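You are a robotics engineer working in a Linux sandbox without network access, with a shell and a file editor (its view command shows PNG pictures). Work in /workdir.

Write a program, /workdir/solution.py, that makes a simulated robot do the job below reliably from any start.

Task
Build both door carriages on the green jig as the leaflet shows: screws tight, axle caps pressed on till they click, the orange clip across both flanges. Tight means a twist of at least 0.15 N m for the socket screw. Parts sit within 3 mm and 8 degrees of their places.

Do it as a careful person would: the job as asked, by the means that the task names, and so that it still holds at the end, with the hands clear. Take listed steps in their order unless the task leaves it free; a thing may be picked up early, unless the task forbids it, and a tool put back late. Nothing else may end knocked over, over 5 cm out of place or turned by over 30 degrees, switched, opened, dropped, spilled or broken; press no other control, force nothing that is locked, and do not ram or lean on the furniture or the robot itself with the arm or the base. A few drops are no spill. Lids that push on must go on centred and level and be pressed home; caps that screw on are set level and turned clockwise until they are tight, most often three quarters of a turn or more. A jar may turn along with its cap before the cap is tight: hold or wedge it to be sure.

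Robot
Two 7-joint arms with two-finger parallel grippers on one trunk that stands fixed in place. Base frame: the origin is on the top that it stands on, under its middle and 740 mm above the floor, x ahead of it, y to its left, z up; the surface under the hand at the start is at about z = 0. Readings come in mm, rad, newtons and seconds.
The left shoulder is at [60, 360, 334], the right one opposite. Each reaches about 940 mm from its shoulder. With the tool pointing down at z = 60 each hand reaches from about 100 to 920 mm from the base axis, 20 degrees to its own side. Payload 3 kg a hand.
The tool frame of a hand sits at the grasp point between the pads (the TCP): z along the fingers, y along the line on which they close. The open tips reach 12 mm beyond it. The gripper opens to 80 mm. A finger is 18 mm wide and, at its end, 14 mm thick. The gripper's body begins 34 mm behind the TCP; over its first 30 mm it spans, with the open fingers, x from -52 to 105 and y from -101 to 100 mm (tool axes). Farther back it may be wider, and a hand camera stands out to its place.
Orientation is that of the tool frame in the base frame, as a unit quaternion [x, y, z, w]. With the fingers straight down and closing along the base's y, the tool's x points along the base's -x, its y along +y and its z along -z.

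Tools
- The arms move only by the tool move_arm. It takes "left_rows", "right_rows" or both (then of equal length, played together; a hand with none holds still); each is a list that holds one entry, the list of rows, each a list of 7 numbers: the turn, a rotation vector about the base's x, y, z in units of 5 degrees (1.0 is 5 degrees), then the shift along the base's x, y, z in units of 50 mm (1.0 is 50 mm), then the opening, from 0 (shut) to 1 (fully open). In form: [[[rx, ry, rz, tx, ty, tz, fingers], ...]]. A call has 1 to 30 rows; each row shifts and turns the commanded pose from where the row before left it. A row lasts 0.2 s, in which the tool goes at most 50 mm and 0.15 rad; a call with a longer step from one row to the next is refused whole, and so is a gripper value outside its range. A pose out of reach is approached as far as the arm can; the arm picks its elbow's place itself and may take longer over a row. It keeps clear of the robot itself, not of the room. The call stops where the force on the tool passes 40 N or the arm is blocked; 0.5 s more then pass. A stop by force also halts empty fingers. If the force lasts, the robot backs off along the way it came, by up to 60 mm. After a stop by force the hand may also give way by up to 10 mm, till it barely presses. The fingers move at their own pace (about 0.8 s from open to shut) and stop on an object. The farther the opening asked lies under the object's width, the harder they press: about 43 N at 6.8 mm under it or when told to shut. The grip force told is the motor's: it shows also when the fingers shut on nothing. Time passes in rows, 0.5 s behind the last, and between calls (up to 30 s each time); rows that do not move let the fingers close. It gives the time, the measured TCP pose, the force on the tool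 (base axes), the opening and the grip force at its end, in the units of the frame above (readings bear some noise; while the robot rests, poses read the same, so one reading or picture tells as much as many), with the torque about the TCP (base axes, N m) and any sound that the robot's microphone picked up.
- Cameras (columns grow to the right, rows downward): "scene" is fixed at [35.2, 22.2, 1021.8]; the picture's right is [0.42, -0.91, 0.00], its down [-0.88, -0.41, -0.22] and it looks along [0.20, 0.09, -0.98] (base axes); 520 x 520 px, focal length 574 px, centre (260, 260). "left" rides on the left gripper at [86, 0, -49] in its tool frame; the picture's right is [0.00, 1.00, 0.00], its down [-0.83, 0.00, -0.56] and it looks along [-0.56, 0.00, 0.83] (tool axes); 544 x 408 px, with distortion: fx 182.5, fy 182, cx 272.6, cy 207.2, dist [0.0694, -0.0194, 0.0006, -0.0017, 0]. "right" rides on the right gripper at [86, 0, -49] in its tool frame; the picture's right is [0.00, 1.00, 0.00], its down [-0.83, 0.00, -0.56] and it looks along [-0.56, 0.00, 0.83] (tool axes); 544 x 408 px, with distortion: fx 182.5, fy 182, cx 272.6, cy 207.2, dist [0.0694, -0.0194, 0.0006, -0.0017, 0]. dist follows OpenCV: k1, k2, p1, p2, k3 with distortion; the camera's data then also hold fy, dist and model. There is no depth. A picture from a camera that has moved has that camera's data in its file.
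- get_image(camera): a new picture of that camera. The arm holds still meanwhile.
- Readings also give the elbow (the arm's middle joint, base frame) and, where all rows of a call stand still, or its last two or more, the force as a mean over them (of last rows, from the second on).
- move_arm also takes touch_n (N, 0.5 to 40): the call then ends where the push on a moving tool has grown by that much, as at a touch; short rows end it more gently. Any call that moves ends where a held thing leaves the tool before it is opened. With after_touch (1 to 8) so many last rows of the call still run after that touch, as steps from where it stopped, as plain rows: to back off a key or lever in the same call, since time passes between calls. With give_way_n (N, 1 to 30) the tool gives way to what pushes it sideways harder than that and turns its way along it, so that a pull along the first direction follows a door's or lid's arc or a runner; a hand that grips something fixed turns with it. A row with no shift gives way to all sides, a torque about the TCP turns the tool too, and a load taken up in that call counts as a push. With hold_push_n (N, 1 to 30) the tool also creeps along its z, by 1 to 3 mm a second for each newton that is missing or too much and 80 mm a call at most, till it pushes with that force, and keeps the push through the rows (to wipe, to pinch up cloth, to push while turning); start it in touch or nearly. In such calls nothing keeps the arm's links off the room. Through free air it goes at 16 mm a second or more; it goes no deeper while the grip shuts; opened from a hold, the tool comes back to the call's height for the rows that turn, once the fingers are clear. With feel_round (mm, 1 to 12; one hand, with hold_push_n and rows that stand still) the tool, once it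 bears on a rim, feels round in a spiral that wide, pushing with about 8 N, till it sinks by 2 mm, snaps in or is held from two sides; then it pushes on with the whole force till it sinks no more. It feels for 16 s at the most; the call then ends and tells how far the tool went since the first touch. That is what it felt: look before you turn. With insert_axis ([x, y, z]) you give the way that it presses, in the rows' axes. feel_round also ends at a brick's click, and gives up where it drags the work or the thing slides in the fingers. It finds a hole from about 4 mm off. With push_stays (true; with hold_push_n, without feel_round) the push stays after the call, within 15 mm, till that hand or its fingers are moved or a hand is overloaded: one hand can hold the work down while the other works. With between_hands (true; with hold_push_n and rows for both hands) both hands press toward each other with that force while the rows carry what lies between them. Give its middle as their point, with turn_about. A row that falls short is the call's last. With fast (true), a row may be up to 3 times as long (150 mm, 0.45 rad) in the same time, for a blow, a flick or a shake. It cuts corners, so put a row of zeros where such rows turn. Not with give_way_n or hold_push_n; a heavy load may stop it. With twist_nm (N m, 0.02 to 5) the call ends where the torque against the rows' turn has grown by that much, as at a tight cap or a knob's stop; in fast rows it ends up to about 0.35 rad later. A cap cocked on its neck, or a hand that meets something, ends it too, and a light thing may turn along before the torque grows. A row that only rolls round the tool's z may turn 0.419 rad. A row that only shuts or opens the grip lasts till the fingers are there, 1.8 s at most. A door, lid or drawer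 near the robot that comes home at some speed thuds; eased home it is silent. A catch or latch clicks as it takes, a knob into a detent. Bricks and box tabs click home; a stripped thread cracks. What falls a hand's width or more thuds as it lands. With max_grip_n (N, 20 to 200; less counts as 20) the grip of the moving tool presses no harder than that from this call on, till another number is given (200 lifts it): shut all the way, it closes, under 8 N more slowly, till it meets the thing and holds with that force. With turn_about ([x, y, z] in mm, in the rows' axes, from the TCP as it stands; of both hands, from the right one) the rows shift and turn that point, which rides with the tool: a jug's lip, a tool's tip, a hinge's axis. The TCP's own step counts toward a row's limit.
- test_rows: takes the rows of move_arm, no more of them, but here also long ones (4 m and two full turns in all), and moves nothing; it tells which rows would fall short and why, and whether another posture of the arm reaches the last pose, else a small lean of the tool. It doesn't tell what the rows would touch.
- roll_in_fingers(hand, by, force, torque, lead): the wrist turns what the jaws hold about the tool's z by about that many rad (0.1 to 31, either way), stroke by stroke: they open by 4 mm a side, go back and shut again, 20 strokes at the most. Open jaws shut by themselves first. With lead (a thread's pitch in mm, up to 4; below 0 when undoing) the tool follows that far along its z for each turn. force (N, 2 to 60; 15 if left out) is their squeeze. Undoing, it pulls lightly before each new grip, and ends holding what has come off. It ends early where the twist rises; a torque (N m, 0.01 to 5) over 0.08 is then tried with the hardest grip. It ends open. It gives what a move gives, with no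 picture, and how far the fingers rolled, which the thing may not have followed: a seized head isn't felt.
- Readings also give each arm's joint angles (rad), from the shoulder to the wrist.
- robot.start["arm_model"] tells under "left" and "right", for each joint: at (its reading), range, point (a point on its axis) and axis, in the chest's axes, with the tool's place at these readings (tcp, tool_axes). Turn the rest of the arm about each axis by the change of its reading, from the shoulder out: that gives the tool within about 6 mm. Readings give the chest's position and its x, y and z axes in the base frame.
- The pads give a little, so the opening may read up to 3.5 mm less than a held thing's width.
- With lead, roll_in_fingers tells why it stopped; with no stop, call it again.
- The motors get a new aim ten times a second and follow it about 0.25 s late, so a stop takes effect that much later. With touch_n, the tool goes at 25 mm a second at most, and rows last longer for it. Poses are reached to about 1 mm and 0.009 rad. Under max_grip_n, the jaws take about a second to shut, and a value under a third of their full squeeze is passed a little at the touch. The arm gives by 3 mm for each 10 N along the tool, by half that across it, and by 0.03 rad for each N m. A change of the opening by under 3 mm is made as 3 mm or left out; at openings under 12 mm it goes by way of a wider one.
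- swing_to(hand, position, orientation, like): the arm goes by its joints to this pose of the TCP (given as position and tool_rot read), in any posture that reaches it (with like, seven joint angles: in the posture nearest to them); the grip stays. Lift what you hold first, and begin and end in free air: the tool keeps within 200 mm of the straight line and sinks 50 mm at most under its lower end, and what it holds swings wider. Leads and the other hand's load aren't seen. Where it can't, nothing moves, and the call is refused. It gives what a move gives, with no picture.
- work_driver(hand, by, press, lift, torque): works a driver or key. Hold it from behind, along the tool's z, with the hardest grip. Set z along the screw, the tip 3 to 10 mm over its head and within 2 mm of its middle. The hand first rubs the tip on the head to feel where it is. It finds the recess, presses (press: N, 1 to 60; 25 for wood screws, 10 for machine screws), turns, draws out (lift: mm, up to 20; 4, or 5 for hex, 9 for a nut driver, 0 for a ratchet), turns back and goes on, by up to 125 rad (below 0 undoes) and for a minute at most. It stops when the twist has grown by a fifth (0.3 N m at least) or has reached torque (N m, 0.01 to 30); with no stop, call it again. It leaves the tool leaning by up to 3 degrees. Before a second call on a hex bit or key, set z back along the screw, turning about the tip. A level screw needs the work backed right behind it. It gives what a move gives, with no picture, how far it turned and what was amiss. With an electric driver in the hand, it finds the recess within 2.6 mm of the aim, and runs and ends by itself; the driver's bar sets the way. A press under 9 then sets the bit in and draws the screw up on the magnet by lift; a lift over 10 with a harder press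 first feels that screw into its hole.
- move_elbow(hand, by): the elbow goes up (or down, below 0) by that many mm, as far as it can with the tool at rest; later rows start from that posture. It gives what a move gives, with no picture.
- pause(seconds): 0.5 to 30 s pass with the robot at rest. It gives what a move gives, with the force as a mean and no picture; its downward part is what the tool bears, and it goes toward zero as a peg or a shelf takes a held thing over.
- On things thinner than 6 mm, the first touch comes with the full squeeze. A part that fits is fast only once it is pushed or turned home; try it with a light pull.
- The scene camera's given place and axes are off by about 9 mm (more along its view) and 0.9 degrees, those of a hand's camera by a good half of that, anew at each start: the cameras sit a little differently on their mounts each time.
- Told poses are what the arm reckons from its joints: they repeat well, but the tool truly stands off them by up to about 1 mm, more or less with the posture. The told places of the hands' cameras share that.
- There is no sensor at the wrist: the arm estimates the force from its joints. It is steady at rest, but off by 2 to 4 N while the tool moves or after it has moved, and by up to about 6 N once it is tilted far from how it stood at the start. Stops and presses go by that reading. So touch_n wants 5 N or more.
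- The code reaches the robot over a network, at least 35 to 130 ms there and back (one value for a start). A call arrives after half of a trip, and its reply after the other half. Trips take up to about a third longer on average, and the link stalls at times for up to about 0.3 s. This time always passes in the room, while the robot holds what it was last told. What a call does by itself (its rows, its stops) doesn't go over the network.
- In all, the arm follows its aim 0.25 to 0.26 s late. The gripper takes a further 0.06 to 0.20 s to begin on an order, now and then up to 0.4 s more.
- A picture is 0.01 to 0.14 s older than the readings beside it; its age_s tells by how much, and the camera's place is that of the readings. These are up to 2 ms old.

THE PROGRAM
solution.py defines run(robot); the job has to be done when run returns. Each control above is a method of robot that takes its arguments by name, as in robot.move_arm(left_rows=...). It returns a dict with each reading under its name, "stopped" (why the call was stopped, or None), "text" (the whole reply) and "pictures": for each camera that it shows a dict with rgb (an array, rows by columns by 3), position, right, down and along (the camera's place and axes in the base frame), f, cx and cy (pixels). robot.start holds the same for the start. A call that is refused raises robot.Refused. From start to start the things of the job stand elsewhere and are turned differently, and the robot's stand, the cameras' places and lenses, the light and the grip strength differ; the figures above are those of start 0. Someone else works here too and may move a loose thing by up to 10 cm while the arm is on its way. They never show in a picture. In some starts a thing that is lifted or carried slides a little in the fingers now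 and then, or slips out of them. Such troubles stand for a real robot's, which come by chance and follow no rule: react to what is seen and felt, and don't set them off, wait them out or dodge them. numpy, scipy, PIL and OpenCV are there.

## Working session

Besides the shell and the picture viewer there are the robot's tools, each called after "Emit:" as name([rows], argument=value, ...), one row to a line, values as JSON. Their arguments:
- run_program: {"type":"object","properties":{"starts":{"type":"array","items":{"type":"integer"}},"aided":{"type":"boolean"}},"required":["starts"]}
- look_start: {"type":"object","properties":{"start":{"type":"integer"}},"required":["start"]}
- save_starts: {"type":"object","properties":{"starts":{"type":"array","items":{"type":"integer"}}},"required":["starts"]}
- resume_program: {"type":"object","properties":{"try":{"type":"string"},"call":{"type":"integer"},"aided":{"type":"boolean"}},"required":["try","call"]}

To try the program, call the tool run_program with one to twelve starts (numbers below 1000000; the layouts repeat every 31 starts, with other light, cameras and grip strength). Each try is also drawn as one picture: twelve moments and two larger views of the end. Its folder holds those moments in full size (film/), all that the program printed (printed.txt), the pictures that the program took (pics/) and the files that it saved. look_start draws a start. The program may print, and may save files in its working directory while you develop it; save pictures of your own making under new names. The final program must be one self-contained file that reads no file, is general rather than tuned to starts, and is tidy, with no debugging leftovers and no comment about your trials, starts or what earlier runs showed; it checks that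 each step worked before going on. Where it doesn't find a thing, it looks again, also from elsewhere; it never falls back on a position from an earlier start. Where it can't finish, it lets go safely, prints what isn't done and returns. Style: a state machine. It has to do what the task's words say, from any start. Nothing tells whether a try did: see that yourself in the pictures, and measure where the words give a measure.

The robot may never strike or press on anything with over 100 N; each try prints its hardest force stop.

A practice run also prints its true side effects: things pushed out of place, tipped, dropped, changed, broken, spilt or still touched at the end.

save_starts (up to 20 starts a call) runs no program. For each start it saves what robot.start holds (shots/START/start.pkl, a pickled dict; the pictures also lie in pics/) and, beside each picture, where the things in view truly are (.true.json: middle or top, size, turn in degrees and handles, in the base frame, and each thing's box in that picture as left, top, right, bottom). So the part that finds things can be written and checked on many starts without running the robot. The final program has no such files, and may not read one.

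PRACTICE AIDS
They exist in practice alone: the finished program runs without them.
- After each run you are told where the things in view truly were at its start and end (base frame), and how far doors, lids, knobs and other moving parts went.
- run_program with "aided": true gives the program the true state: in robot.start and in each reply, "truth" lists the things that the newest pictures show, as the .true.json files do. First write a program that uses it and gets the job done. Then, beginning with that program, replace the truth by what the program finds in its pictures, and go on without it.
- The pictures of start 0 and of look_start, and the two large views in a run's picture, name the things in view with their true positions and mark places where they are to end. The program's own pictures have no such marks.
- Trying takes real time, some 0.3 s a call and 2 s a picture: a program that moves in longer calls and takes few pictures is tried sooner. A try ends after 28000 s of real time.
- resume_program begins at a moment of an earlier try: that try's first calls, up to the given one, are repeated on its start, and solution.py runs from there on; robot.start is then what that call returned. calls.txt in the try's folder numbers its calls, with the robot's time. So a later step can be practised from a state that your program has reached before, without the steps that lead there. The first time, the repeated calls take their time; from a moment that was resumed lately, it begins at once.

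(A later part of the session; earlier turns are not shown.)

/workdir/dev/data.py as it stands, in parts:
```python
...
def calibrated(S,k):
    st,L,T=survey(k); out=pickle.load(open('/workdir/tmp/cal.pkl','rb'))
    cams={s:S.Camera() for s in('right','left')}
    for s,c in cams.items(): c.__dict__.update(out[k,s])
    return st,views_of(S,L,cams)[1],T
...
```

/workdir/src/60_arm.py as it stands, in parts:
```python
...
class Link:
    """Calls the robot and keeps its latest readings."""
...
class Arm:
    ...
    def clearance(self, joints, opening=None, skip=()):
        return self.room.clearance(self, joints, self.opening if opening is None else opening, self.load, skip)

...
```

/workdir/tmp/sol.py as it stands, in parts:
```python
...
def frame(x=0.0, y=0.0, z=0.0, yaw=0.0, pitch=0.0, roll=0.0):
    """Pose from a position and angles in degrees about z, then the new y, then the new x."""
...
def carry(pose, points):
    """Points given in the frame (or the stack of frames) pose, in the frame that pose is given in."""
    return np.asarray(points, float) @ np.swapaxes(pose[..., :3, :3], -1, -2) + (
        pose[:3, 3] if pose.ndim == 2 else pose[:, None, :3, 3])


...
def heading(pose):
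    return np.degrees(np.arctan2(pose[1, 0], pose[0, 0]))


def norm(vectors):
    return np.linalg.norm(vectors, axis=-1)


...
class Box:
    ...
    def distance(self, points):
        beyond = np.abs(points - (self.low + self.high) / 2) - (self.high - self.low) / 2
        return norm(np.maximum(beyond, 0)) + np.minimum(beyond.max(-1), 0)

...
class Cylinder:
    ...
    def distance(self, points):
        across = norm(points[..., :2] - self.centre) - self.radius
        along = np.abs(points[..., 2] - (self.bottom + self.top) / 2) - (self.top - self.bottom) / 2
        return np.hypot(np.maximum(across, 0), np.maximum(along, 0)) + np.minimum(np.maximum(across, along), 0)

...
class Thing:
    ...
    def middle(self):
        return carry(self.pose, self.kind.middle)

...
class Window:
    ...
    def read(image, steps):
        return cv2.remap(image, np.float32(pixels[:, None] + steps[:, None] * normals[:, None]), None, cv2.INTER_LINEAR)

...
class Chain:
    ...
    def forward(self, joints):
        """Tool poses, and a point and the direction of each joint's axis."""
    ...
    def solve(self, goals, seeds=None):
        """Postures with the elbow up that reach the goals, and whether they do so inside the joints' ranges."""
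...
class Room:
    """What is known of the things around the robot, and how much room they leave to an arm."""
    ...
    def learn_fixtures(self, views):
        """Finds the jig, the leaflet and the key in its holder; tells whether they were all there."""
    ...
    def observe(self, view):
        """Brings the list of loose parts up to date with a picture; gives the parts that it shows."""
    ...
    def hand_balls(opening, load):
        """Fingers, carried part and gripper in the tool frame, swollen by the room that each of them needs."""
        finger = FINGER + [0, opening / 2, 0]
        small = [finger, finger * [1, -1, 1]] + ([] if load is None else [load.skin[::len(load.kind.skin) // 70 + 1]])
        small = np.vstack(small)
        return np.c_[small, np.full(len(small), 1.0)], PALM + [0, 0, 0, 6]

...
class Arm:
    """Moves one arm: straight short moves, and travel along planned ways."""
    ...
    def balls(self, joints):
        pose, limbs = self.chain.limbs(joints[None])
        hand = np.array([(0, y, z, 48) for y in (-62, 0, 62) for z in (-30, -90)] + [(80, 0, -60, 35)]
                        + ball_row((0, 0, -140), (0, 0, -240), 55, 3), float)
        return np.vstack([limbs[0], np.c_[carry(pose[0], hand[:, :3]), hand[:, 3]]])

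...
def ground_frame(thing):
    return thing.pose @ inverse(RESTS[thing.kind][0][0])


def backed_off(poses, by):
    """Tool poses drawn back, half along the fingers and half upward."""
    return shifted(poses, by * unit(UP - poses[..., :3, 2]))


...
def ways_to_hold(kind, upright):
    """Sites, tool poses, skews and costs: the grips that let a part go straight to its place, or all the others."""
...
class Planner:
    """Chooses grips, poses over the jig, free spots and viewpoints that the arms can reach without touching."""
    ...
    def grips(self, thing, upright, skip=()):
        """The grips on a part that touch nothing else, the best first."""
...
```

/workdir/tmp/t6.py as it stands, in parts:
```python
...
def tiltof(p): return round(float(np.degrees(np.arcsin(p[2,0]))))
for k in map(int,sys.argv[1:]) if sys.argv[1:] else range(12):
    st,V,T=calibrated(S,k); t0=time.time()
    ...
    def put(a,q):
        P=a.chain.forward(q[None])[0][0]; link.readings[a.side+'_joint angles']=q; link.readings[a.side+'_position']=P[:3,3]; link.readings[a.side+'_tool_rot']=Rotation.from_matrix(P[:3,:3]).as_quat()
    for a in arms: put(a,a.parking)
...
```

```bash
cd /workdir; cat > tmp/t7.py <<'EOF'
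exec(open('/workdir/tmp/t6.py').read().split('for k in map')[0])
k=0
st,V,T=calibrated(S,k)
class R: start=dict(st)
link=Link(R); room=Room(); arms=[Arm(link,room,s) for s in ('right','left')]
room.learn_fixtures(V)
for v in V: room.observe(v)
def put(a,q):
    P=a.chain.forward(q[None])[0][0]; link.readings[a.side+'_joint angles']=q; link.readings[a.side+'_position']=P[:3,3]; link.readings[a.side+'_tool_rot']=Rotation.from_matrix(P[:3,:3]).as_quat()
for a in arms: put(a,a.parking)
pl=Planner(room)
for xy in ((185,266),(336,-26),(17,-170),(112,-17)):
    t=min(room.loose,key=lambda t:norm(t.middle[:2]-xy)); ways=list(ways_to_hold(t.kind,False))
    poses=np.array([ground_frame(t)@w[1] for w in ways])
    for a in arms:
        q,fine=a.chain.solve(poses); c=room.clearance(a,q,ways[0][0].width+15)
        qh,fh=a.chain.solve(backed_off(poses,55),q); ch=room.clearance(a,qh,ways[0][0].width+15)
        print(t.kind.name,a.side,len(poses),'ik',fine.sum(),'clear',(fine&(c>=0)).sum(),np.round(np.sort(c[fine])[::-1][:12],1),'hover',(fine&(c>=0)&fh).sum(),(fine&(c>=0)&fh&(ch>2)).sum(), 'z',(a.chain.forward(q[fine])[0]-poses[fine])[:,:3,3].__abs__().max() if fine.any() else 0)
    print(len(pl.grips(t,False)))
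EOF
python tmp/t7.py
```

```text
wheel right 216 ik 171 clear 2 [  4.   1.  -1.  -4.  -4.  -5.  -5.  -6.  -7.  -8.  -9. -10.] hover 2 0 z 5.0473811540996394e-05
wheel left 216 ik 38 clear 0 [ -5.  -8. -10. -10. -10. -10. -10. -10. -11. -11. -13. -13.] hover 0 0 z 1.4477308241112041e-12
2
screw right 60 ik 47 clear 0 [-7. -7. -7. -8. -8. -9. -9. -9. -9. -9. -9. -9.] hover 0 0 z 8.054712452576496e-11
screw left 60 ik 42 clear 0 [-7. -7. -7. -7. -8. -8. -8. -9. -9. -9. -9. -9.] hover 0 0 z 3.979039320256561e-13
0
cap right 216 ik 84 clear 0 [ -5.  -6.  -7.  -8. -11. -17. -17. -18. -18. -18. -21. -22.] hover 0 0 z 4.263256414560601e-13
cap left 216 ik 170 clear 0 [ -5.  -6. -15. -15. -16. -17. -22. -24. -25. -25. -27. -28.] hover 0 0 z 3.999964803824696e-10
0
clip right 270 ik 195 clear 1 [ 0. -6. -6. -8. -8. -8. -8. -8. -8. -8. -8. -8.] hover 1 1 z 1.4480860954790842e-11
clip left 270 ik 202 clear 1 [  0.  -6.  -8.  -8.  -8.  -8.  -8.  -8.  -8.  -8.  -9. -10.] hover 1 1 z 1.32568622746021e-09
8
```

```bash
cd /workdir; cat > dev/why.py <<'EOF'
import numpy as np
from sol import *
def why(room,arm,q,opening,load=None,skip=()):
    """limiting pairs for one posture"""
    poses,limbs=arm.chain.limbs(q[None]); small,palm=room.hand_balls(opening,load); hand=np.vstack([small,palm])
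    c=np.concatenate([carry(poses,hand[:,:3]),limbs[:,:,:3]],1)[0]; r=np.r_[hand[:,3],limbs[0,:,3]+8]
    def nm(i): return 'finger' if i<len(small) else f'palm{hand[i,:3].round().tolist()}' if i<len(hand) else f'limb{i-len(hand)}'
    out=[]
    d=c[len(small):,2]-r[len(small):]; out.append((d.min(),'table',nm(len(small)+d.argmin())))
    for t in room.things+room.body+[o.foot for o in room.arms]:
        if t in skip: continue
        d=t.distance(c)-r
        if t is arm.foot: d[len(hand):len(hand)+16]=99
        out.append((d.min(),t.kind.name,nm(d.argmin())))
    P=slice(len(small),len(hand)); ap=norm(c[P,None]-limbs[0,None,:9,:3])-r[P,None]-limbs[0,:9,3]; out.append((ap.min()-16,'self',nm(len(small)+np.unravel_index(ap.argmin(),ap.shape)[0])))
    for o in room.arms:
        if o is not arm:
            b=o.balls(o.parking); ap=norm(c[len(small):,None]-b[:,:3])-r[len(small):,None]-b[:,3]; i,j=np.unravel_index(ap.argmin(),ap.shape); out.append((ap.min()-18,f'other{j}',nm(len(small)+i)))
    return [(round(float(d),1),a,b) for d,a,b in sorted(out)[:2]]
EOF
cat >> tmp/t7.py <<'EOF'
from why import why
for xy in ((185,266),(336,-26),(17,-170),(112,-17)):
    t=min(room.loose,key=lambda t:norm(t.middle[:2]-xy)); ways=list(ways_to_hold(t.kind,False)); print(t.kind.name,t.middle,heading(t.pose))
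    poses=np.array([ground_frame(t)@w[1] for w in ways])
    for a in arms:
        op=ways[0][0].width+15
        q,fine=a.chain.solve(poses); c=room.clearance(a,q,op); c[~fine]=-999
        for i in np.argsort(-c)[:5]: print('  ',a.side,'yaw',round(heading(poses[i]@frame(pitch=180)) ),'tilt',tiltof(poses[i]),why(room,a,q[i],op))
EOF
python tmp/t7.py | tail -44
```

```text
wheel [185. 266.   6.] -0.007049538007516151
   right yaw 150 tilt -11 [(3.6, 'jig', 'palm[90.0, 8.0, -48.0]'), (6.7, 'wheel', 'finger')]
   right yaw 165 tilt -11 [(1.1, 'arm base', 'palm[-36.0, -25.0, -56.0]'), (5.0, 'jig', 'palm[90.0, 8.0, -48.0]')]
   right yaw 120 tilt -11 [(-1.1, 'jig', 'palm[90.0, -8.0, -48.0]'), (0.8, 'arm base', 'palm[-36.0, 25.0, -56.0]')]
   right yaw 180 tilt -11 [(-3.5, 'arm base', 'palm[-15.0, -85.0, -51.0]'), (-0.9, 'other0', 'limb22')]
   right yaw 135 tilt -11 [(-4.4, 'jig', 'palm[90.0, 8.0, -48.0]'), (6.4, 'arm base', 'palm[-36.0, 25.0, -56.0]')]
   left yaw 0 tilt 45 [(-5.3, 'jig', 'palm[-36.0, -25.0, -56.0]'), (2.7, 'jig tabs', 'palm[-36.0, -25.0, -56.0]')]
   left yaw 15 tilt 45 [(-7.7, 'jig', 'palm[-15.0, -85.0, -51.0]'), (3.4, 'jig tabs', 'palm[-36.0, -25.0, -56.0]')]
   left yaw -90 tilt 45 [(-9.6, 'jig', 'palm[-36.0, 25.0, -56.0]'), (1.5, 'arm base', 'palm[15.0, -85.0, -51.0]')]
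   left yaw -15 tilt 45 [(-9.9, 'jig', 'palm[-36.0, -25.0, -56.0]'), (2.8, 'jig tabs', 'palm[-36.0, 0.0, -56.0]')]
   left yaw -30 tilt 45 [(-9.9, 'jig', 'palm[-36.0, -25.0, -56.0]'), (2.7, 'jig tabs', 'palm[-36.0, 25.0, -56.0]')]
screw [336. -26.   5.] 96.92315045262946
   right yaw 75 tilt 0 [(-7.4, 'jig', 'finger'), (4.8, 'screw', 'finger')]
   right yaw 97 tilt 0 [(-7.4, 'jig', 'finger'), (7.3, 'screw', 'finger')]
   right yaw 119 tilt 0 [(-7.4, 'jig', 'finger'), (4.8, 'screw', 'finger')]
   right yaw 119 tilt 22 [(-8.5, 'jig', 'finger'), (4.5, 'screw', 'finger')]
   right yaw 119 tilt 11 [(-8.5, 'jig', 'finger'), (4.1, 'screw', 'finger')]
   left yaw -105 tilt 0 [(-7.4, 'jig', 'finger'), (4.8, 'screw', 'finger')]
   left yaw -83 tilt 0 [(-7.4, 'jig', 'finger'), (7.3, 'screw', 'finger')]
   left yaw -61 tilt 0 [(-7.4, 'jig', 'finger'), (4.8, 'screw', 'finger')]
   left yaw 119 tilt 0 [(-7.4, 'jig', 'finger'), (4.8, 'screw', 'finger')]
   left yaw 119 tilt 22 [(-8.5, 'jig', 'finger'), (4.5, 'screw', 'finger')]
cap [  17. -170.    5.] 0.0074383836444146915
   right yaw 30 tilt 55 [(-4.8, 'post', 'palm[-15.0, 85.0, -78.0]'), (-4.5, 'table', 'palm[-36.0, 25.0, -56.0]')]
   right yaw 30 tilt 45 [(-6.5, 'mast', 'limb22'), (-5.8, 'arm base', 'palm[15.0, -85.0, -51.0]')]
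   right yaw -135 tilt -22 [(-6.6, 'mast', 'limb19'), (-6.1, 'cap', 'palm[90.0, 8.0, -48.0]')]
   right yaw 45 tilt 22 [(-7.7, 'arm base', 'palm[90.0, -8.0, -48.0]'), (-6.6, 'mast', 'limb19')]
   right yaw 75 tilt 34 [(-10.6, 'mast', 'palm[0.0, 0.0, -240.0]'), (-0.2, 'arm base', 'palm[90.0, -8.0, -48.0]')]
   left yaw 30 tilt 55 [(-4.8, 'post', 'palm[-15.0, 85.0, -78.0]'), (-4.5, 'table', 'palm[-36.0, 25.0, -56.0]')]
   left yaw 30 tilt 45 [(-5.8, 'arm base', 'palm[15.0, -85.0, -51.0]'), (-5.1, 'post', 'palm[-15.0, 85.0, -78.0]')]
   left yaw 30 tilt 34 [(-15.0, 'arm base', 'palm[15.0, -85.0, -51.0]'), (-4.3, 'post', 'palm[-15.0, 85.0, -105.0]')]
   left yaw -120 tilt -22 [(-15.2, 'post', 'limb22'), (-6.7, 'mast', 'limb22')]
   left yaw 60 tilt 22 [(-16.2, 'arm base', 'palm[90.0, -8.0, -48.0]'), (-15.2, 'post', 'limb22')]
clip [112. -17.   9.] 62.0064504192112
   right yaw 62 tilt 45 [(0.4, 'post', 'palm[90.0, 8.0, -48.0]'), (1.4, 'jig', 'palm[-15.0, -85.0, -51.0]')]
   right yaw 40 tilt 45 [(-5.6, 'post', 'palm[90.0, 8.0, -48.0]'), (-1.7, 'jig', 'palm[-36.0, -25.0, -56.0]')]
   right yaw -118 tilt -22 [(-6.1, 'post', 'palm[-36.0, -25.0, -56.0]'), (-2.2, 'mast', 'limb22')]
   right yaw 62 tilt 55 [(-7.6, 'jig', 'palm[-15.0, -85.0, -51.0]'), (-7.2, 'post', 'palm[90.0, 8.0, -48.0]')]
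   right yaw 84 tilt 55 [(-7.6, 'jig', 'palm[-15.0, -85.0, -51.0]'), (-4.4, 'table', 'palm[-36.0, -25.0, -56.0]')]
   left yaw 62 tilt 45 [(0.4, 'post', 'palm[90.0, 8.0, -48.0]'), (1.4, 'jig', 'palm[-15.0, -85.0, -51.0]')]
   left yaw 40 tilt 45 [(-5.6, 'post', 'palm[90.0, 8.0, -48.0]'), (-1.7, 'jig', 'palm[-36.0, -25.0, -56.0]')]
   left yaw 62 tilt 55 [(-7.6, 'jig', 'palm[-15.0, -85.0, -51.0]'), (-7.2, 'post', 'palm[90.0, 8.0, -48.0]')]
   left yaw 62 tilt 55 [(-7.6, 'jig', 'palm[-15.0, -85.0, -51.0]'), (-4.4, 'table', 'palm[-36.0, -25.0, -56.0]')]
   left yaw 62 tilt 55 [(-7.6, 'jig', 'palm[-15.0, -85.0, -51.0]'), (-4.4, 'table', 'palm[-36.0, -25.0, -56.0]')]
```

```bash
cd /workdir; for r in 006_start0 007_start0 020_start31 021_start1; do echo "=== $r"; sed -n '/^def run/,$p' runs/$r/solution.py | cut -c1-240 | head -30; cut -c1-330 runs/$r/printed.txt | head -30; ls runs/$r; done; head -c 1500 tmp/post.py
```

```text
=== 006_start0
def run(robot):
    a=A(robot,'right')
    a.go([400,-150,250])
    a.test([440,-230,30],down(0,-45)); a.test([440,-230,30],down(0,0)); a.test([200,267,80],down(120,25)); a.test([440,-230,30],down(-90,0)); a.test([100,0,30],down(0,0));a.test([150,-300,30],down(0,0))
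    for pit in (-45,-55,-65,15,25,35):
        a.go([540,-330,120],down(90 if pit<=0 else 0,pit),op=20,hold=1)
        a.go([540,-330,65],hold=1)
        a.go([540,-330,0],touch_n=5,step=4,tag='TOUCH %d'%pit); print(a.last['right_joint angles'])
        a.go([540,-330,120])
    a.go([400,-100,150],down(0))
    # bracket
    yaw=6.5; c=np.array([403.4,148.1]); ey=np.array([-np.sin(np.radians(yaw)),np.cos(np.radians(yaw))])
    g=c-31.7*ey
    a.go([*g,90],down(yaw+180),op=25,hold=1); truth(a.pic('pre'),'roller bracket')
    a.go([*g,21],step=20,hold=1)
    a.go(op=0,tag='grip'); a.pic('grip')
    a.go([*g,70],step=20,hold=1);truth(a.pic('lift'),'roller bracket')
    J=np.array([265.0,79.25])
    t=J+[1-31.7,-75]
    a.go([*t,70],down(90),hold=1)
    a.go([*t,21+18+14],hold=1);a.pic('above')
    a.go([*t,21+18-3],step=2,touch_n=8,tag='TOUCH')
    a.go(hold=2);truth(a.pic('in'),'roller bracket')
    a.go(op=20)
    a.rel([0,0,60]);truth(a.pic('done'),'roller bracket')
   1.6 go: aim [ 400. -150.  250.] at [399.5, -149.9, 250.3] dR [ 0.23 -0.23 -0.  ] F [-0.8, -0.3, 0.1] T [0.19, -0.11, 0.0] op 80.1 0.1 []
TEST [440, -230, 30] 0.52 {'stopped': None, 'text': 'every row is in reach', 'every row is in reach': '', 'truth': [{'name': 'roller bracket', 'centre': [404.0, 149.0, 13.0], 'size': [112.0, 67.0, 26.0], 'yaw': 7.0, 'tilt': 0, 'foot_top_z': [0.0, 26.0]}, {'name': 'anti-jump block', 'centre': [440.0, 8.0, 11.0], 'size': [22.0, 51
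TEST [440, -230, 30] 0.17 {'stopped': None, 'text': 'every row is in reach', 'every row is in reach': '', 'truth': [{'name': 'roller bracket', 'centre': [404.0, 149.0, 13.0], 'size': [112.0, 67.0, 26.0], 'yaw': 7.0, 'tilt': 0, 'foot_top_z': [0.0, 26.0]}, {'name': 'anti-jump block', 'centre': [440.0, 8.0, 11.0], 'size': [22.0, 51
TEST [200, 267, 80] 0.91 {'stopped': None, 'text': 'right hand would fall short: row 1 (row 1: the arm would meet the other arm; short by 86.0 mm and 0.367 rad; no clear posture reaches the last pose from here; it does with the tool turned by [0.454, 0.262, 0.0] rad about the base axes)', 'right hand would fall short': 'row 1 (r
TEST [440, -230, 30] 0.18 {'stopped': None, 'text': 'every row is in reach', 'every row is in reach': '', 'truth': [{'name': 'roller bracket', 'centre': [404.0, 149.0, 13.0], 'size': [112.0, 67.0, 26.0], 'yaw': 7.0, 'tilt': 0, 'foot_top_z': [0.0, 26.0]}, {'name': 'anti-jump block', 'centre': [440.0, 8.0, 11.0], 'size': [22.0, 51
TEST [100, 0, 30] 0.81 {'stopped': None, 'text': "right hand would fall short: row 1 (row 1: the arm would meet the robot's body; short by 35.0 mm and 0.0 rad; no clear posture reaches the last pose from here; it does with the tool turned by [-0.367, 0.367, 0.0] rad about the base axes)", 'right hand would fall short': "row 1 (r
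TEST [150, -300, 30] 0.55 {'stopped': None, 'text': 'right hand would fall short: row 1 (row 1: joint 4 at its end (1 is at the shoulder); short by 190.0 mm and 0.0 rad; no clear posture reaches the last pose from here)', 'right hand would fall short': 'row 1 (row 1: joint 4 at its end (1 is at the shoulder); short by 190.0 mm a
   5.2 go: aim [ 540. -330.  120.] at [539.8, -329.2, 120.0] dR [0.15 0.01 0.18] F [-1.6, 0.8, 1.3] T [-0.18, -0.39, -0.21] op 19.6 0.0 []
   6.3 go: aim [ 540. -330.   65.] at [540.1, -329.8, 65.1] dR [0.23 0.09 0.21] F [-0.6, 0.2, 0.3] T [-0.17, -0.18, -0.28] op 19.6 0.0 []
   8.9 TOUCH -45: aim [ 540. -330.    0.] at [540.1, -330.1, 33.3] dR [0.   0.07 0.03] F [-1.4, -0.7, 1.1] T [0.0, -0.39, -0.2] op 19.6 0.0 ["stopped in row 10 (right hand): the force on the tool changed by as much as was asked; the commanded pose now lies on the row's line, as far along as the tool got"]
[0.611, 0.724, -0.77, 2.22, 1.447, 1.29, -2.779]
   9.8 go: aim [ 540. -330.  120.] at [539.8, -328.8, 120.1] dR [ 0.15  0.   -0.  ] F [-0.8, -0.1, -0.5] T [-0.08, -0.22, -0.07] op 19.6 0.0 []
  11.0 go: aim [ 540. -330.  120.] at [539.7, -329.7, 120.4] dR [-0.02 -0.33  0.1 ] F [-2.9, 0.3, 0.2] T [0.01, -0.38, -0.42] op 19.6 0.1 []
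  12.1 go: aim [ 540. -330.   65.] at [540.2, -329.4, 64.9] dR [-0.02 -0.18  0.18] F [-0.4, -0.4, 1.1] T [-0.19, -0.32, -0.2] op 19.6 0.1 []
  13.8 TOUCH -55: aim [ 540. -330.    0.] at [539.9, -329.4, 50.1] dR [-0.35 -0.15  0.11] F [-2.0, 0.7, 2.3] T [-0.35, -0.47, -0.2] op 19.6 0.0 ["stopped in row 6 (right hand): the force on the tool changed by as much as was asked; the commanded pose now lies on the row's line, as far along as the tool got"]
[0.511, 0.723, -0.742, 2.194, 1.445, 1.454, -2.813]
  14.8 go: aim [ 540. -330.  120.] at [539.7, -330.2, 120.5] dR [ 0.14 -0.14 -0.07] F [-0.5, 0.0, 0.0] T [-0.12, -0.32, -0.07] op 19.6 0.0 []
  15.9 go: aim [ 540. -330.  120.] at [540.2, -330.4, 120.1] dR [ 0.58  0.04 -0.07] F [-1.6, 0.2, 0.5] T [-0.27, -0.52, -0.21] op 19.6 0.0 []
  17.1 go: aim [ 540. -330.   65.] at [540.3, -329.2, 70.6] dR [ 0.18  0.09 -0.14] F [-2.1, -1.4, 1.9] T [-0.34, -0.44, -0.44] op 19.6 0.0 ['stops so far: 1, the hardest at 40 N', 'stopped in row 3 (right hand): the force on the tool passed its limit at 40 N (the readings are from after the stop); the commanded pose is now the m
  18.1 TOUCH -65: aim [ 540. -330.    0.] at [540.4, -329.4, 70.7] dR [0.11 0.02 0.11] F [-1.9, 0.9, 2.3] T [-0.4, -0.37, -0.33] op 19.6 0.0 ['stops so far: 1, the hardest at 40 N', "stopped in row 2 (right hand): the force on the tool changed by as much as was asked; the commanded pose now lies on the row's line, as far along a
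[0.408, 0.737, -0.71, 2.157, 1.445, 1.639, -2.829]
  19.0 go: aim [ 540. -330.  120.] at [539.5, -329.0, 119.8] dR [ 0.22  0.   -0.  ] F [-1.9, -0.2, -0.1] T [-0.06, -0.41, -0.4] op 19.6 0.1 ['stops so far: 1, the hardest at 40 N']
  22.8 go: aim [ 540. -330.  120.] at [539.1, -329.8, 120.1] dR [ 0.24 -0.41  0.08] F [-0.1, -0.8, 0.4] T [0.14, -0.09, -0.08] op 19.6 0.0 ['stops so far: 1, the hardest at 40 N']
  23.9 go: aim [ 540. -330.   65.] at [539.2, -329.5, 65.0] dR [ 0.23 -0.41 -0.03] F [0.7, -0.4, 0.3] T [0.02, 0.08, 0.01] op 19.6 0.0 ['stops so far: 1, the hardest at 40 N']
  27.5 TOUCH 15: aim [ 540. -330.    0.] at [539.4, -329.9, 14.3] dR [ 0.11 -0.52 -0.01] F [-0.4, 0.4, 2.0] T [0.04, -0.16, -0.02] op 19.6 0.1 ['stops so far: 1, the hardest at 40 N', "stopped in row 15 (right hand): the force on the tool changed by as much as was asked; the commanded pose now lies on the row's line, as far alon
[1.056, 0.902, -0.944, 2.164, 0.988, 0.96, -0.586]
  28.7 go: aim [ 540. -330.  120.] at [539.5, -329.7, 120.2] dR [ 0.11 -0.11 -0.01] F [0.7, 0.0, -0.5] T [0.15, 0.09, -0.14] op 19.6 0.0 ['stops so far: 1, the hardest at 40 N']
  29.8 go: aim [ 540. -330.  120.] at [539.7, -329.8, 120.3] dR [-0.2   0.07  0.16] F [-0.1, -0.2, 0.9] T [0.15, -0.14, 0.05] op 19.6 0.0 ['stops so far: 1, the hardest at 40 N']
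  31.0 go: aim [ 540. -330.   65.] at [540.6, -330.0, 64.3] dR [0.02 0.07 0.11] F [0.8, 0.0, 2.1] T [0.15, -0.05, 0.1] op 19.6 0.0 ['stops so far: 1, the hardest at 40 N']
  34.5 TOUCH 25: aim [ 540. -330.    0.] at [540.5, -329.5, 15.4] dR [0.02 0.07 0.11] F [0.3, -0.3, 1.8] T [0.22, -0.19, -0.01] op 19.8 0.2 ['stops so far: 1, the hardest at 40 N', "stopped in row 15 (right hand): the force on the tool changed by as much as was asked; the commanded pose now lies on the row's line, as far along a
calls.txt
film
film.png
log.pkl
pics
printed.txt
solution.py
=== 007_start0
def run(robot):
    a=A(robot,'right')
    a.go([400,-150,250])
    swing(a,[480,-230,130],down(0,40))
    for pit in (45,55,62):
        a.go([480,-230,70],down(0,pit),op=20,hold=1)
        a.go([480,-230,0],touch_n=5,step=4,tag='TOUCH %d'%pit)
    a.go([450,-230,130])
    # bracket
    yaw=6.5; c=np.array([403.4,148.1]); ey=np.array([-np.sin(np.radians(yaw)),np.cos(np.radians(yaw))])
    g=c-31.7*ey
    swing(a,[*g,150],down(yaw+180))
    a.go([*g,60],op=25,hold=1); truth(a.pic('pre'),'roller bracket')
    a.go([*g,21],step=20,hold=1)
    a.go(op=0,tag='grip'); a.pic('grip')
    a.go([*g,70],step=20,hold=1);truth(a.pic('lift'),'roller bracket')
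    J=np.array([265.0,79.25])
    t=J+[1-31.7,-75]
    a.go([*t,70],down(90),hold=1)
    a.go([*t,21+18+14],hold=1);a.pic('above')
    a.go([*t,21+18-3],step=2,touch_n=8,tag='TOUCH')
    a.go(hold=2);truth(a.pic('in'),'roller bracket')
    a.go(op=20)
    a.rel([0,0,60]);truth(a.pic('done'),'roller bracket')
   1.6 go: aim [ 400. -150.  250.] at [399.5, -149.9, 250.3] dR [ 0.23 -0.23 -0.  ] F [-0.8, -0.3, 0.1] T [0.19, -0.11, 0.0] op 80.1 0.1 []
   3.5 swing 1.3s: aim [ 480. -230.  130.] at [480.1, -230.4, 129.7] dR [0.   0.13 0.  ] F [2.1, -0.7, 1.5] T [0.21, 0.05, 0.01] op 80.1 0.0 []
    q [0.22 0.39 0.01 2.08 0.15 1.36 0.15] [0.244, 0.394, -0.009, 2.077, 0.157, 1.358, 0.147]
   4.7 go: aim [ 480. -230.   70.] at [479.7, -229.7, 70.0] dR [-0.11 -0.23  0.04] F [2.3, -1.2, 2.0] T [0.2, 0.01, -0.12] op 19.6 0.0 []
   8.4 TOUCH 45: aim [ 480. -230.    0.] at [480.1, -230.1, 15.7] dR [-0.11 -0.23  0.04] F [2.6, -2.0, 1.5] T [0.25, -0.12, -0.08] op 19.8 0.0 ["stopped in row 16 (right hand): the force on the tool changed by as much as was asked; the commanded pose now lies on the row's line, as far along as the tool got"]
  10.4 go: aim [ 480. -230.   70.] at [464.6, -231.2, 68.9] dR [ 0.1  -0.33 -0.05] F [2.1, -0.8, 2.3] T [0.37, -0.13, 0.05] op 19.6 0.1 ['the right wrist leant on something, up to 79 N', 'hardest press of base, trunk or arm so far: 73 N', 'stops so far: 1', 'stopped in row 3 (right hand): the arm was blocked (hand on something o
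  14.7 TOUCH 55: aim [ 480. -230.    0.] at [463.8, -230.1, 21.5] dR [0. 0. 0.] F [2.3, -0.7, 1.9] T [0.28, -0.11, 0.06] op 19.6 0.0 ['the right wrist leant on something, up to 43 N', 'hardest press of base, trunk or arm so far: 73 N', 'stops so far: 2', 'stopped in row 15 (right hand): the arm was blocked (hand on something out
  16.5 go: aim [ 480. -230.   70.] at [455.3, -230.4, 43.4] dR [-0.31 -3.85 -0.08] F [1.4, -1.0, 2.3] T [0.24, -0.11, 0.09] op 19.6 0.0 ['the right wrist leant on something, up to 34 N', 'hardest press of base, trunk or arm so far: 73 N', 'stops so far: 3', 'stopped in row 3 (right hand): the arm was blocked (hand on something o
  18.6 TOUCH 62: aim [ 480. -230.    0.] at [467.5, -230.2, 21.5] dR [ 0.1  -0.   -0.06] F [1.9, -1.1, 3.0] T [0.23, -0.38, 0.09] op 19.6 0.1 ['the right wrist leant on something, up to 35 N', 'hardest press of base, trunk or arm so far: 73 N', 'stops so far: 4', 'stopped in row 9 (right hand): the arm was blocked (forearm on so
  19.8 go: aim [ 450. -230.  130.] at [449.1, -229.5, 129.5] dR [-0.1  -0.16  0.06] F [2.4, -1.5, 1.2] T [0.09, 0.02, -0.15] op 19.6 0.1 ['the right wrist leant on something, up to 9 N', 'hardest press of base, trunk or arm so far: 73 N', 'stops so far: 4']
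  23.8 swing 3.1s: aim [407.  116.6 150. ] at [406.8, 116.8, 149.9] dR [-0.23 -0.01  0.04] F [0.2, -0.6, -0.3] T [-0.01, 0.03, -0.05] op 19.6 0.0 ['hardest press of base, trunk or arm so far: 73 N', 'stops so far: 4']
    q [ 0.94  0.37 -0.    2.07 -0.    0.7  -2.31] [0.89, 0.374, 0.054, 2.07, -0.033, 0.702, -2.29]
  25.0 go: aim [407.  116.6  60. ] at [406.9, 116.4, 60.4] dR [-0.11 -0.01  0.04] F [0.2, -0.1, -1.0] T [0.02, -0.08, 0.0] op 24.6 0.0 ['hardest press of base, trunk or arm so far: 73 N', 'stops so far: 4']
    roller bracket [424.0, 201.0, 13.0] 4.0 0
    roller bracket [483.0, 411.0, 13.0] -24.0 0
  26.2 go: aim [407.  116.6  21. ] at [406.9, 116.3, 20.3] dR [-0.23 -0.01  0.04] F [-0.6, 0.5, -0.1] T [0.13, -0.27, 0.0] op 24.6 0.0 ['hardest press of base, trunk or arm so far: 73 N', 'stops so far: 4']
  27.3 grip: aim [407.  116.6  21. ] at [406.7, 116.2, 21.5] dR [-0.23 -0.01  0.04] F [-0.4, 0.7, -0.8] T [0.1, -0.18, -0.05] op 0.0 33.2 ['hardest press of base, trunk or arm so far: 73 N', 'stops so far: 4']
  28.7 go: aim [407.  116.6  70. ] at [407.0, 116.6, 70.2] dR [-0.23 -0.01  0.04] F [-0.4, -0.2, -0.5] T [0.16, 0.01, -0.08] op 0.0 33.6 ['hardest press of base, trunk or arm so far: 73 N', 'stops so far: 4']
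    roller bracket [430.0, 217.0, 13.0] 5.0 0
    roller bracket [483.0, 411.0, 13.0] -24.0 0
  32.1 go: aim [234.3   4.2  70. ] at [234.6, 4.8, 70.2] dR [-0.08 -0.24 -0.16] F [-0.9, 0.7, 0.0] T [-0.06, -0.11, -0.04] op 0.0 33.2 ['hardest press of base, trunk or arm so far: 73 N', 'stops so far: 4']
  33.0 go: aim [234.3   4.2  53. ] at [234.0, 4.6, 52.8] dR [-0.08 -0.24 -0.16] F [-0.8, -0.5, 0.5] T [0.21, -0.16, -0.06] op 0.0 33.2 ['hardest press of base, trunk or arm so far: 73 N', 'stops so far: 4']
  35.4 TOUCH: aim [234.3   4.2  36. ] at [233.9, 5.1, 35.6] dR [-0.08 -0.24 -0.16] F [0.6, 0.1, 0.5] T [0.04, -0.11, -0.06] op 0.0 33.3 ['hardest press of base, trunk or arm so far: 73 N', 'stops so far: 4']
  36.6 go: aim [234.3   4.2  36. ] at [234.1, 5.1, 35.7] dR [-0.08 -0.24 -0.16] F [0.6, 0.1, 0.3] T [0.03, -0.11, -0.06] op 0.0 33.1 ['hardest press of base, trunk or arm so far: 73 N', 'stops so far: 4']
    roller bracket [430.0, 217.0, 13.0] 5.0 0
    roller bracket [483.0, 411.0, 13.0] -24.0 0
  37.6 go: aim [234.3   4.2  36. ] at [234.0, 5.1, 35.7] dR [-0.08 -0.24 -0.16] F [0.5, 0.1, 0.4] T [0.06, -0.11, -0.07] op 20.0 0.1 ['hardest press of base, trunk or arm so far: 73 N', 'stops so far: 4']
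  38.5 go: aim [234.3   4.2  96. ] at [234.3, 5.0, 95.8] dR [-0.08 -0.24 -0.16] F [-0.6, -0.1, -0.7] T [0.09, -0.27, -0.09] op 20.0 0.0 ['hardest press of base, trunk or arm so far: 73 N', 'stops so far: 4']
    roller bracket [430.0, 217.0, 13.0] 5.0 0
    roller bracket [483.0, 411.0, 13.0] -24.0 0
calls.txt
film
film.png
log.pkl
pics
printed.txt
solution.py
=== 020_start31
def run(robot):
    s=robot.start
    C={h:Chain(s['arm_model'][h],np.array(s['chest position']),sg) for h,sg in (('right',1),('left',-1))}
    def swing(h,T):
        q,ok=C[h].solve(T[None]); 
        return robot.swing_to(hand=h,position=T[:3,3].tolist(),orientation=Rotation.from_matrix(T[:3,:3]).as_quat().tolist(),like=q[0].tolist())
    swing('left',tool_frame(240,650,280,58))
    rng=np.random.default_rng(1); out=[]
    for (sx,sy),targets in (((260,-40),[(0,0),(40,30),(0,-80),(0,90),(-20,-130)]),((300,200),[(60,360),(90,400),(60,260)]),((330,-200),[(60,-360),(60,-250),(0,-200)])):
      for yaw0 in (0,90,180):
        T0=tool_frame(sx,sy,120,yaw0)
        try: l=swing('right',T0)
        except robot.Refused as e: print('refused',e); continue
        q0=np.array(l['right_joint angles'])
        for k in range(14):
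            tg=np.array(targets[k%len(targets)],float); op=rng.choice([24,44])
            T1=tool_frame(sx,sy,rng.choice([17,17,60]),yaw0+rng.uniform(-45,45),rng.choice([0,0,20,40,-20,-30]))
            d=np.r_[tg-[sx,sy],0]; L=norm(d); d/=L
            poses=[T1,shifted(T1,d*max(10,L-250))]; poses+=[shifted(poses[-1],d*9*(i+1)) for i in range(27)]
            o=robot.test_rows(right_rows=[rows_of(T0,poses,op)])
            out.append((l,T0,poses,op,o['text']))
            if k<1: print(o['text'][:300])
    pickle.dump(out,open('t.pkl','wb'))
    try: print(swing('right',tool_frame(100,-700,100,-60))['text'][-200:])
    except robot.Refused as e: print('refused',e)
right hand would fall short: row 20, 21, 22, 23, 24, 25, 26, 27, 28, 29 (row 20: the arm would meet the robot's body; short by 10.0 mm and 0.0 rad; no clear posture reaches the last pose from here)
right hand would fall short: row 17, 18, 19, 20, 21, 22, 23, 24, 25, 26, 27, 28, 29 (row 17: the arm would meet the robot's body; short by 3.0 mm and 0.0 rad; no clear posture reaches the last pose from here)
right hand would fall short: row 17, 18, 19, 20, 21, 22, 23, 24, 25, 26, 27, 28, 29 (row 17: the arm would meet the robot's body; short by 7.0 mm and 0.0 rad; no clear posture reaches the last pose from here)
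right hand would fall short: row 8, 9, 10, 11, 12, 13, 14, 15, 16, 17, 18, 19, 20, 21, 22, 23, 24, 25, 26, 27, 28, 29 (row 8: the arm would meet the robot's body; short by 9.0 mm and 0.0 rad; no clear posture reaches the last pose from here)
right hand would fall short: row 5, 6, 7, 8, 9, 10, 11, 12, 13, 14, 15, 16, 17, 18, 19, 20, 21, 22, 23, 24, 25, 26, 27, 28, 29 (row 5: the arm would meet the other arm; short by 9.0 mm and 0.0 rad; no clear posture reaches the last pose from here)
right hand would fall short: row 13, 14, 15, 16, 17, 18, 19, 20, 21, 22, 23, 24, 25, 26, 27, 28, 29 (row 13: the arm would meet the other arm; short by 11.0 mm and 0.0 rad; no clear posture reaches the last pose from here)
right hand would fall short: row 9, 10, 11, 12, 13, 14, 15, 16, 17, 18, 19, 20, 21, 22, 23, 24, 25, 26, 27, 28, 29 (row 9: the arm would meet the robot's body; short by 5.0 mm and 0.0 rad; no clear posture reaches the last pose from here)
right hand would fall short: row 15, 16, 17, 18, 19, 20, 21, 22, 23, 24, 25, 26, 27, 28, 29 (row 15: the arm would meet the robot's body; short by 9.0 mm and 0.0 rad; no clear posture reaches the last pose from here)
right hand would fall short: row 10, 11, 12, 13, 14, 15, 16, 17, 18, 19, 20, 21, 22, 23, 24, 25, 26, 27, 28, 29 (row 10: the arm would meet the robot's body; short by 8.0 mm and 0.0 rad; no clear posture reaches the last pose from here)
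les: [-1.197, -0.045, -0.269, 2.908, -0.044, 0.276, -0.379]
right_elbow: [62.8, -428.9, 652.9]
chest position: [-0.1, 0.1, 334.0]
chest axes: [[1.0, -0.0001, 0.0], [0.0001, 1.0, 0.0], [0.0, 0.0, 1.0]]
calls.txt
film
film.png
pics
printed.txt
solution.py
t.pkl
=== 021_start1
def run(robot):
    link=Link(robot); room=Room(); arms=[Arm(link,room,s) for s in ('right','left')]
    room.things=list(UNSEEN); log=[]
    for a in arms:
        p=a.pose
        if p[0,3]>430: a.line(shifted(p,[430-p[0,3],0,max(0,310-p[2,3])]),40)
    n=[0]; sw=Arm.swing
    def swing(s,*k): n[0]+=1; sw(s,*k)
    Arm.swing=swing
    arms[1].park()
    for a in arms:
        for x,y,z,yaw,tilt in VIEWS:
            t=time.process_time()
            try: a.travel(tool_frame(x,y*a.sign,z,yaw*a.sign,tilt))
            except Trouble as e: print('trouble',a.side,x,y,e); continue
            o=robot.get_image(camera=a.side); log.append((a.side,o,link.readings))
            print(a.side,x,y,link.readings['clock'],n[0],round(time.process_time()-t,2),end='; ')
        a.park()
    pickle.dump((robot.start,log),open('survey.pkl','wb'))
right 330 -590 17.4 2 0.06; right 410 -400 22.7 2 0.05; right 400 -250 27.2 3 0.03; trouble right 370 -290 out of reach of the right arm
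trouble right 280 -140 out of reach of the right arm
right 300 -160 32.0 3 0.05; right 400 -110 35.8 3 0.05; right 340 20 40.0 3 0.04; left 330 -590 56.9 5 0.06; left 410 -400 64.4 6 0.05; left 400 -250 66.6 6 0.03; trouble left 370 -290 out of reach of the left arm
trouble left 280 -140 out of reach of the left arm
left 300 -160 71.3 6 0.05; left 400 -110 74.9 6 0.04; left 340 20 79.0 6 0.04; 
calls.txt
film
film.png
pics
printed.txt
solution.py
survey.pkl
import sys; sys.path.insert(0,'dev')
from cam0 import *
s=pickle.load(open('shots/9/start.pkl','rb')); v=View(s['pictures']['scene'])
def at(u,w,y=0):
    d=v.norm([[(u-780)/1.5,w/1.5]])[0]@v.R.T; return np.round(v.p+d*(y-v.p[1])/d[1])
for n,p in dict(foot=(1087,540),top=(985,0),footL=(1060,540),footR=(1113,530),plateF=(1175,512),plateB=(965,570),baseL=(1035,660),baseR=(1160,650)).items(): print(n,at(*p))
s=pickle.load(open('shots/0/start.pkl','rb')); v=View(s['pictures']['scene'])
for n,p in dict(a=(210,465),b=(107,570),c=(35,525),d=(200,450)).items(): print(n,v.hit([[p[0]/1.5,p[1]/1.5]],5).round())
for n,p in dict(a=(400,548),b=(440,562)).items(): print(n,v.hit([[p[0]/1.5,p[1]/1.5]],105).round())
```

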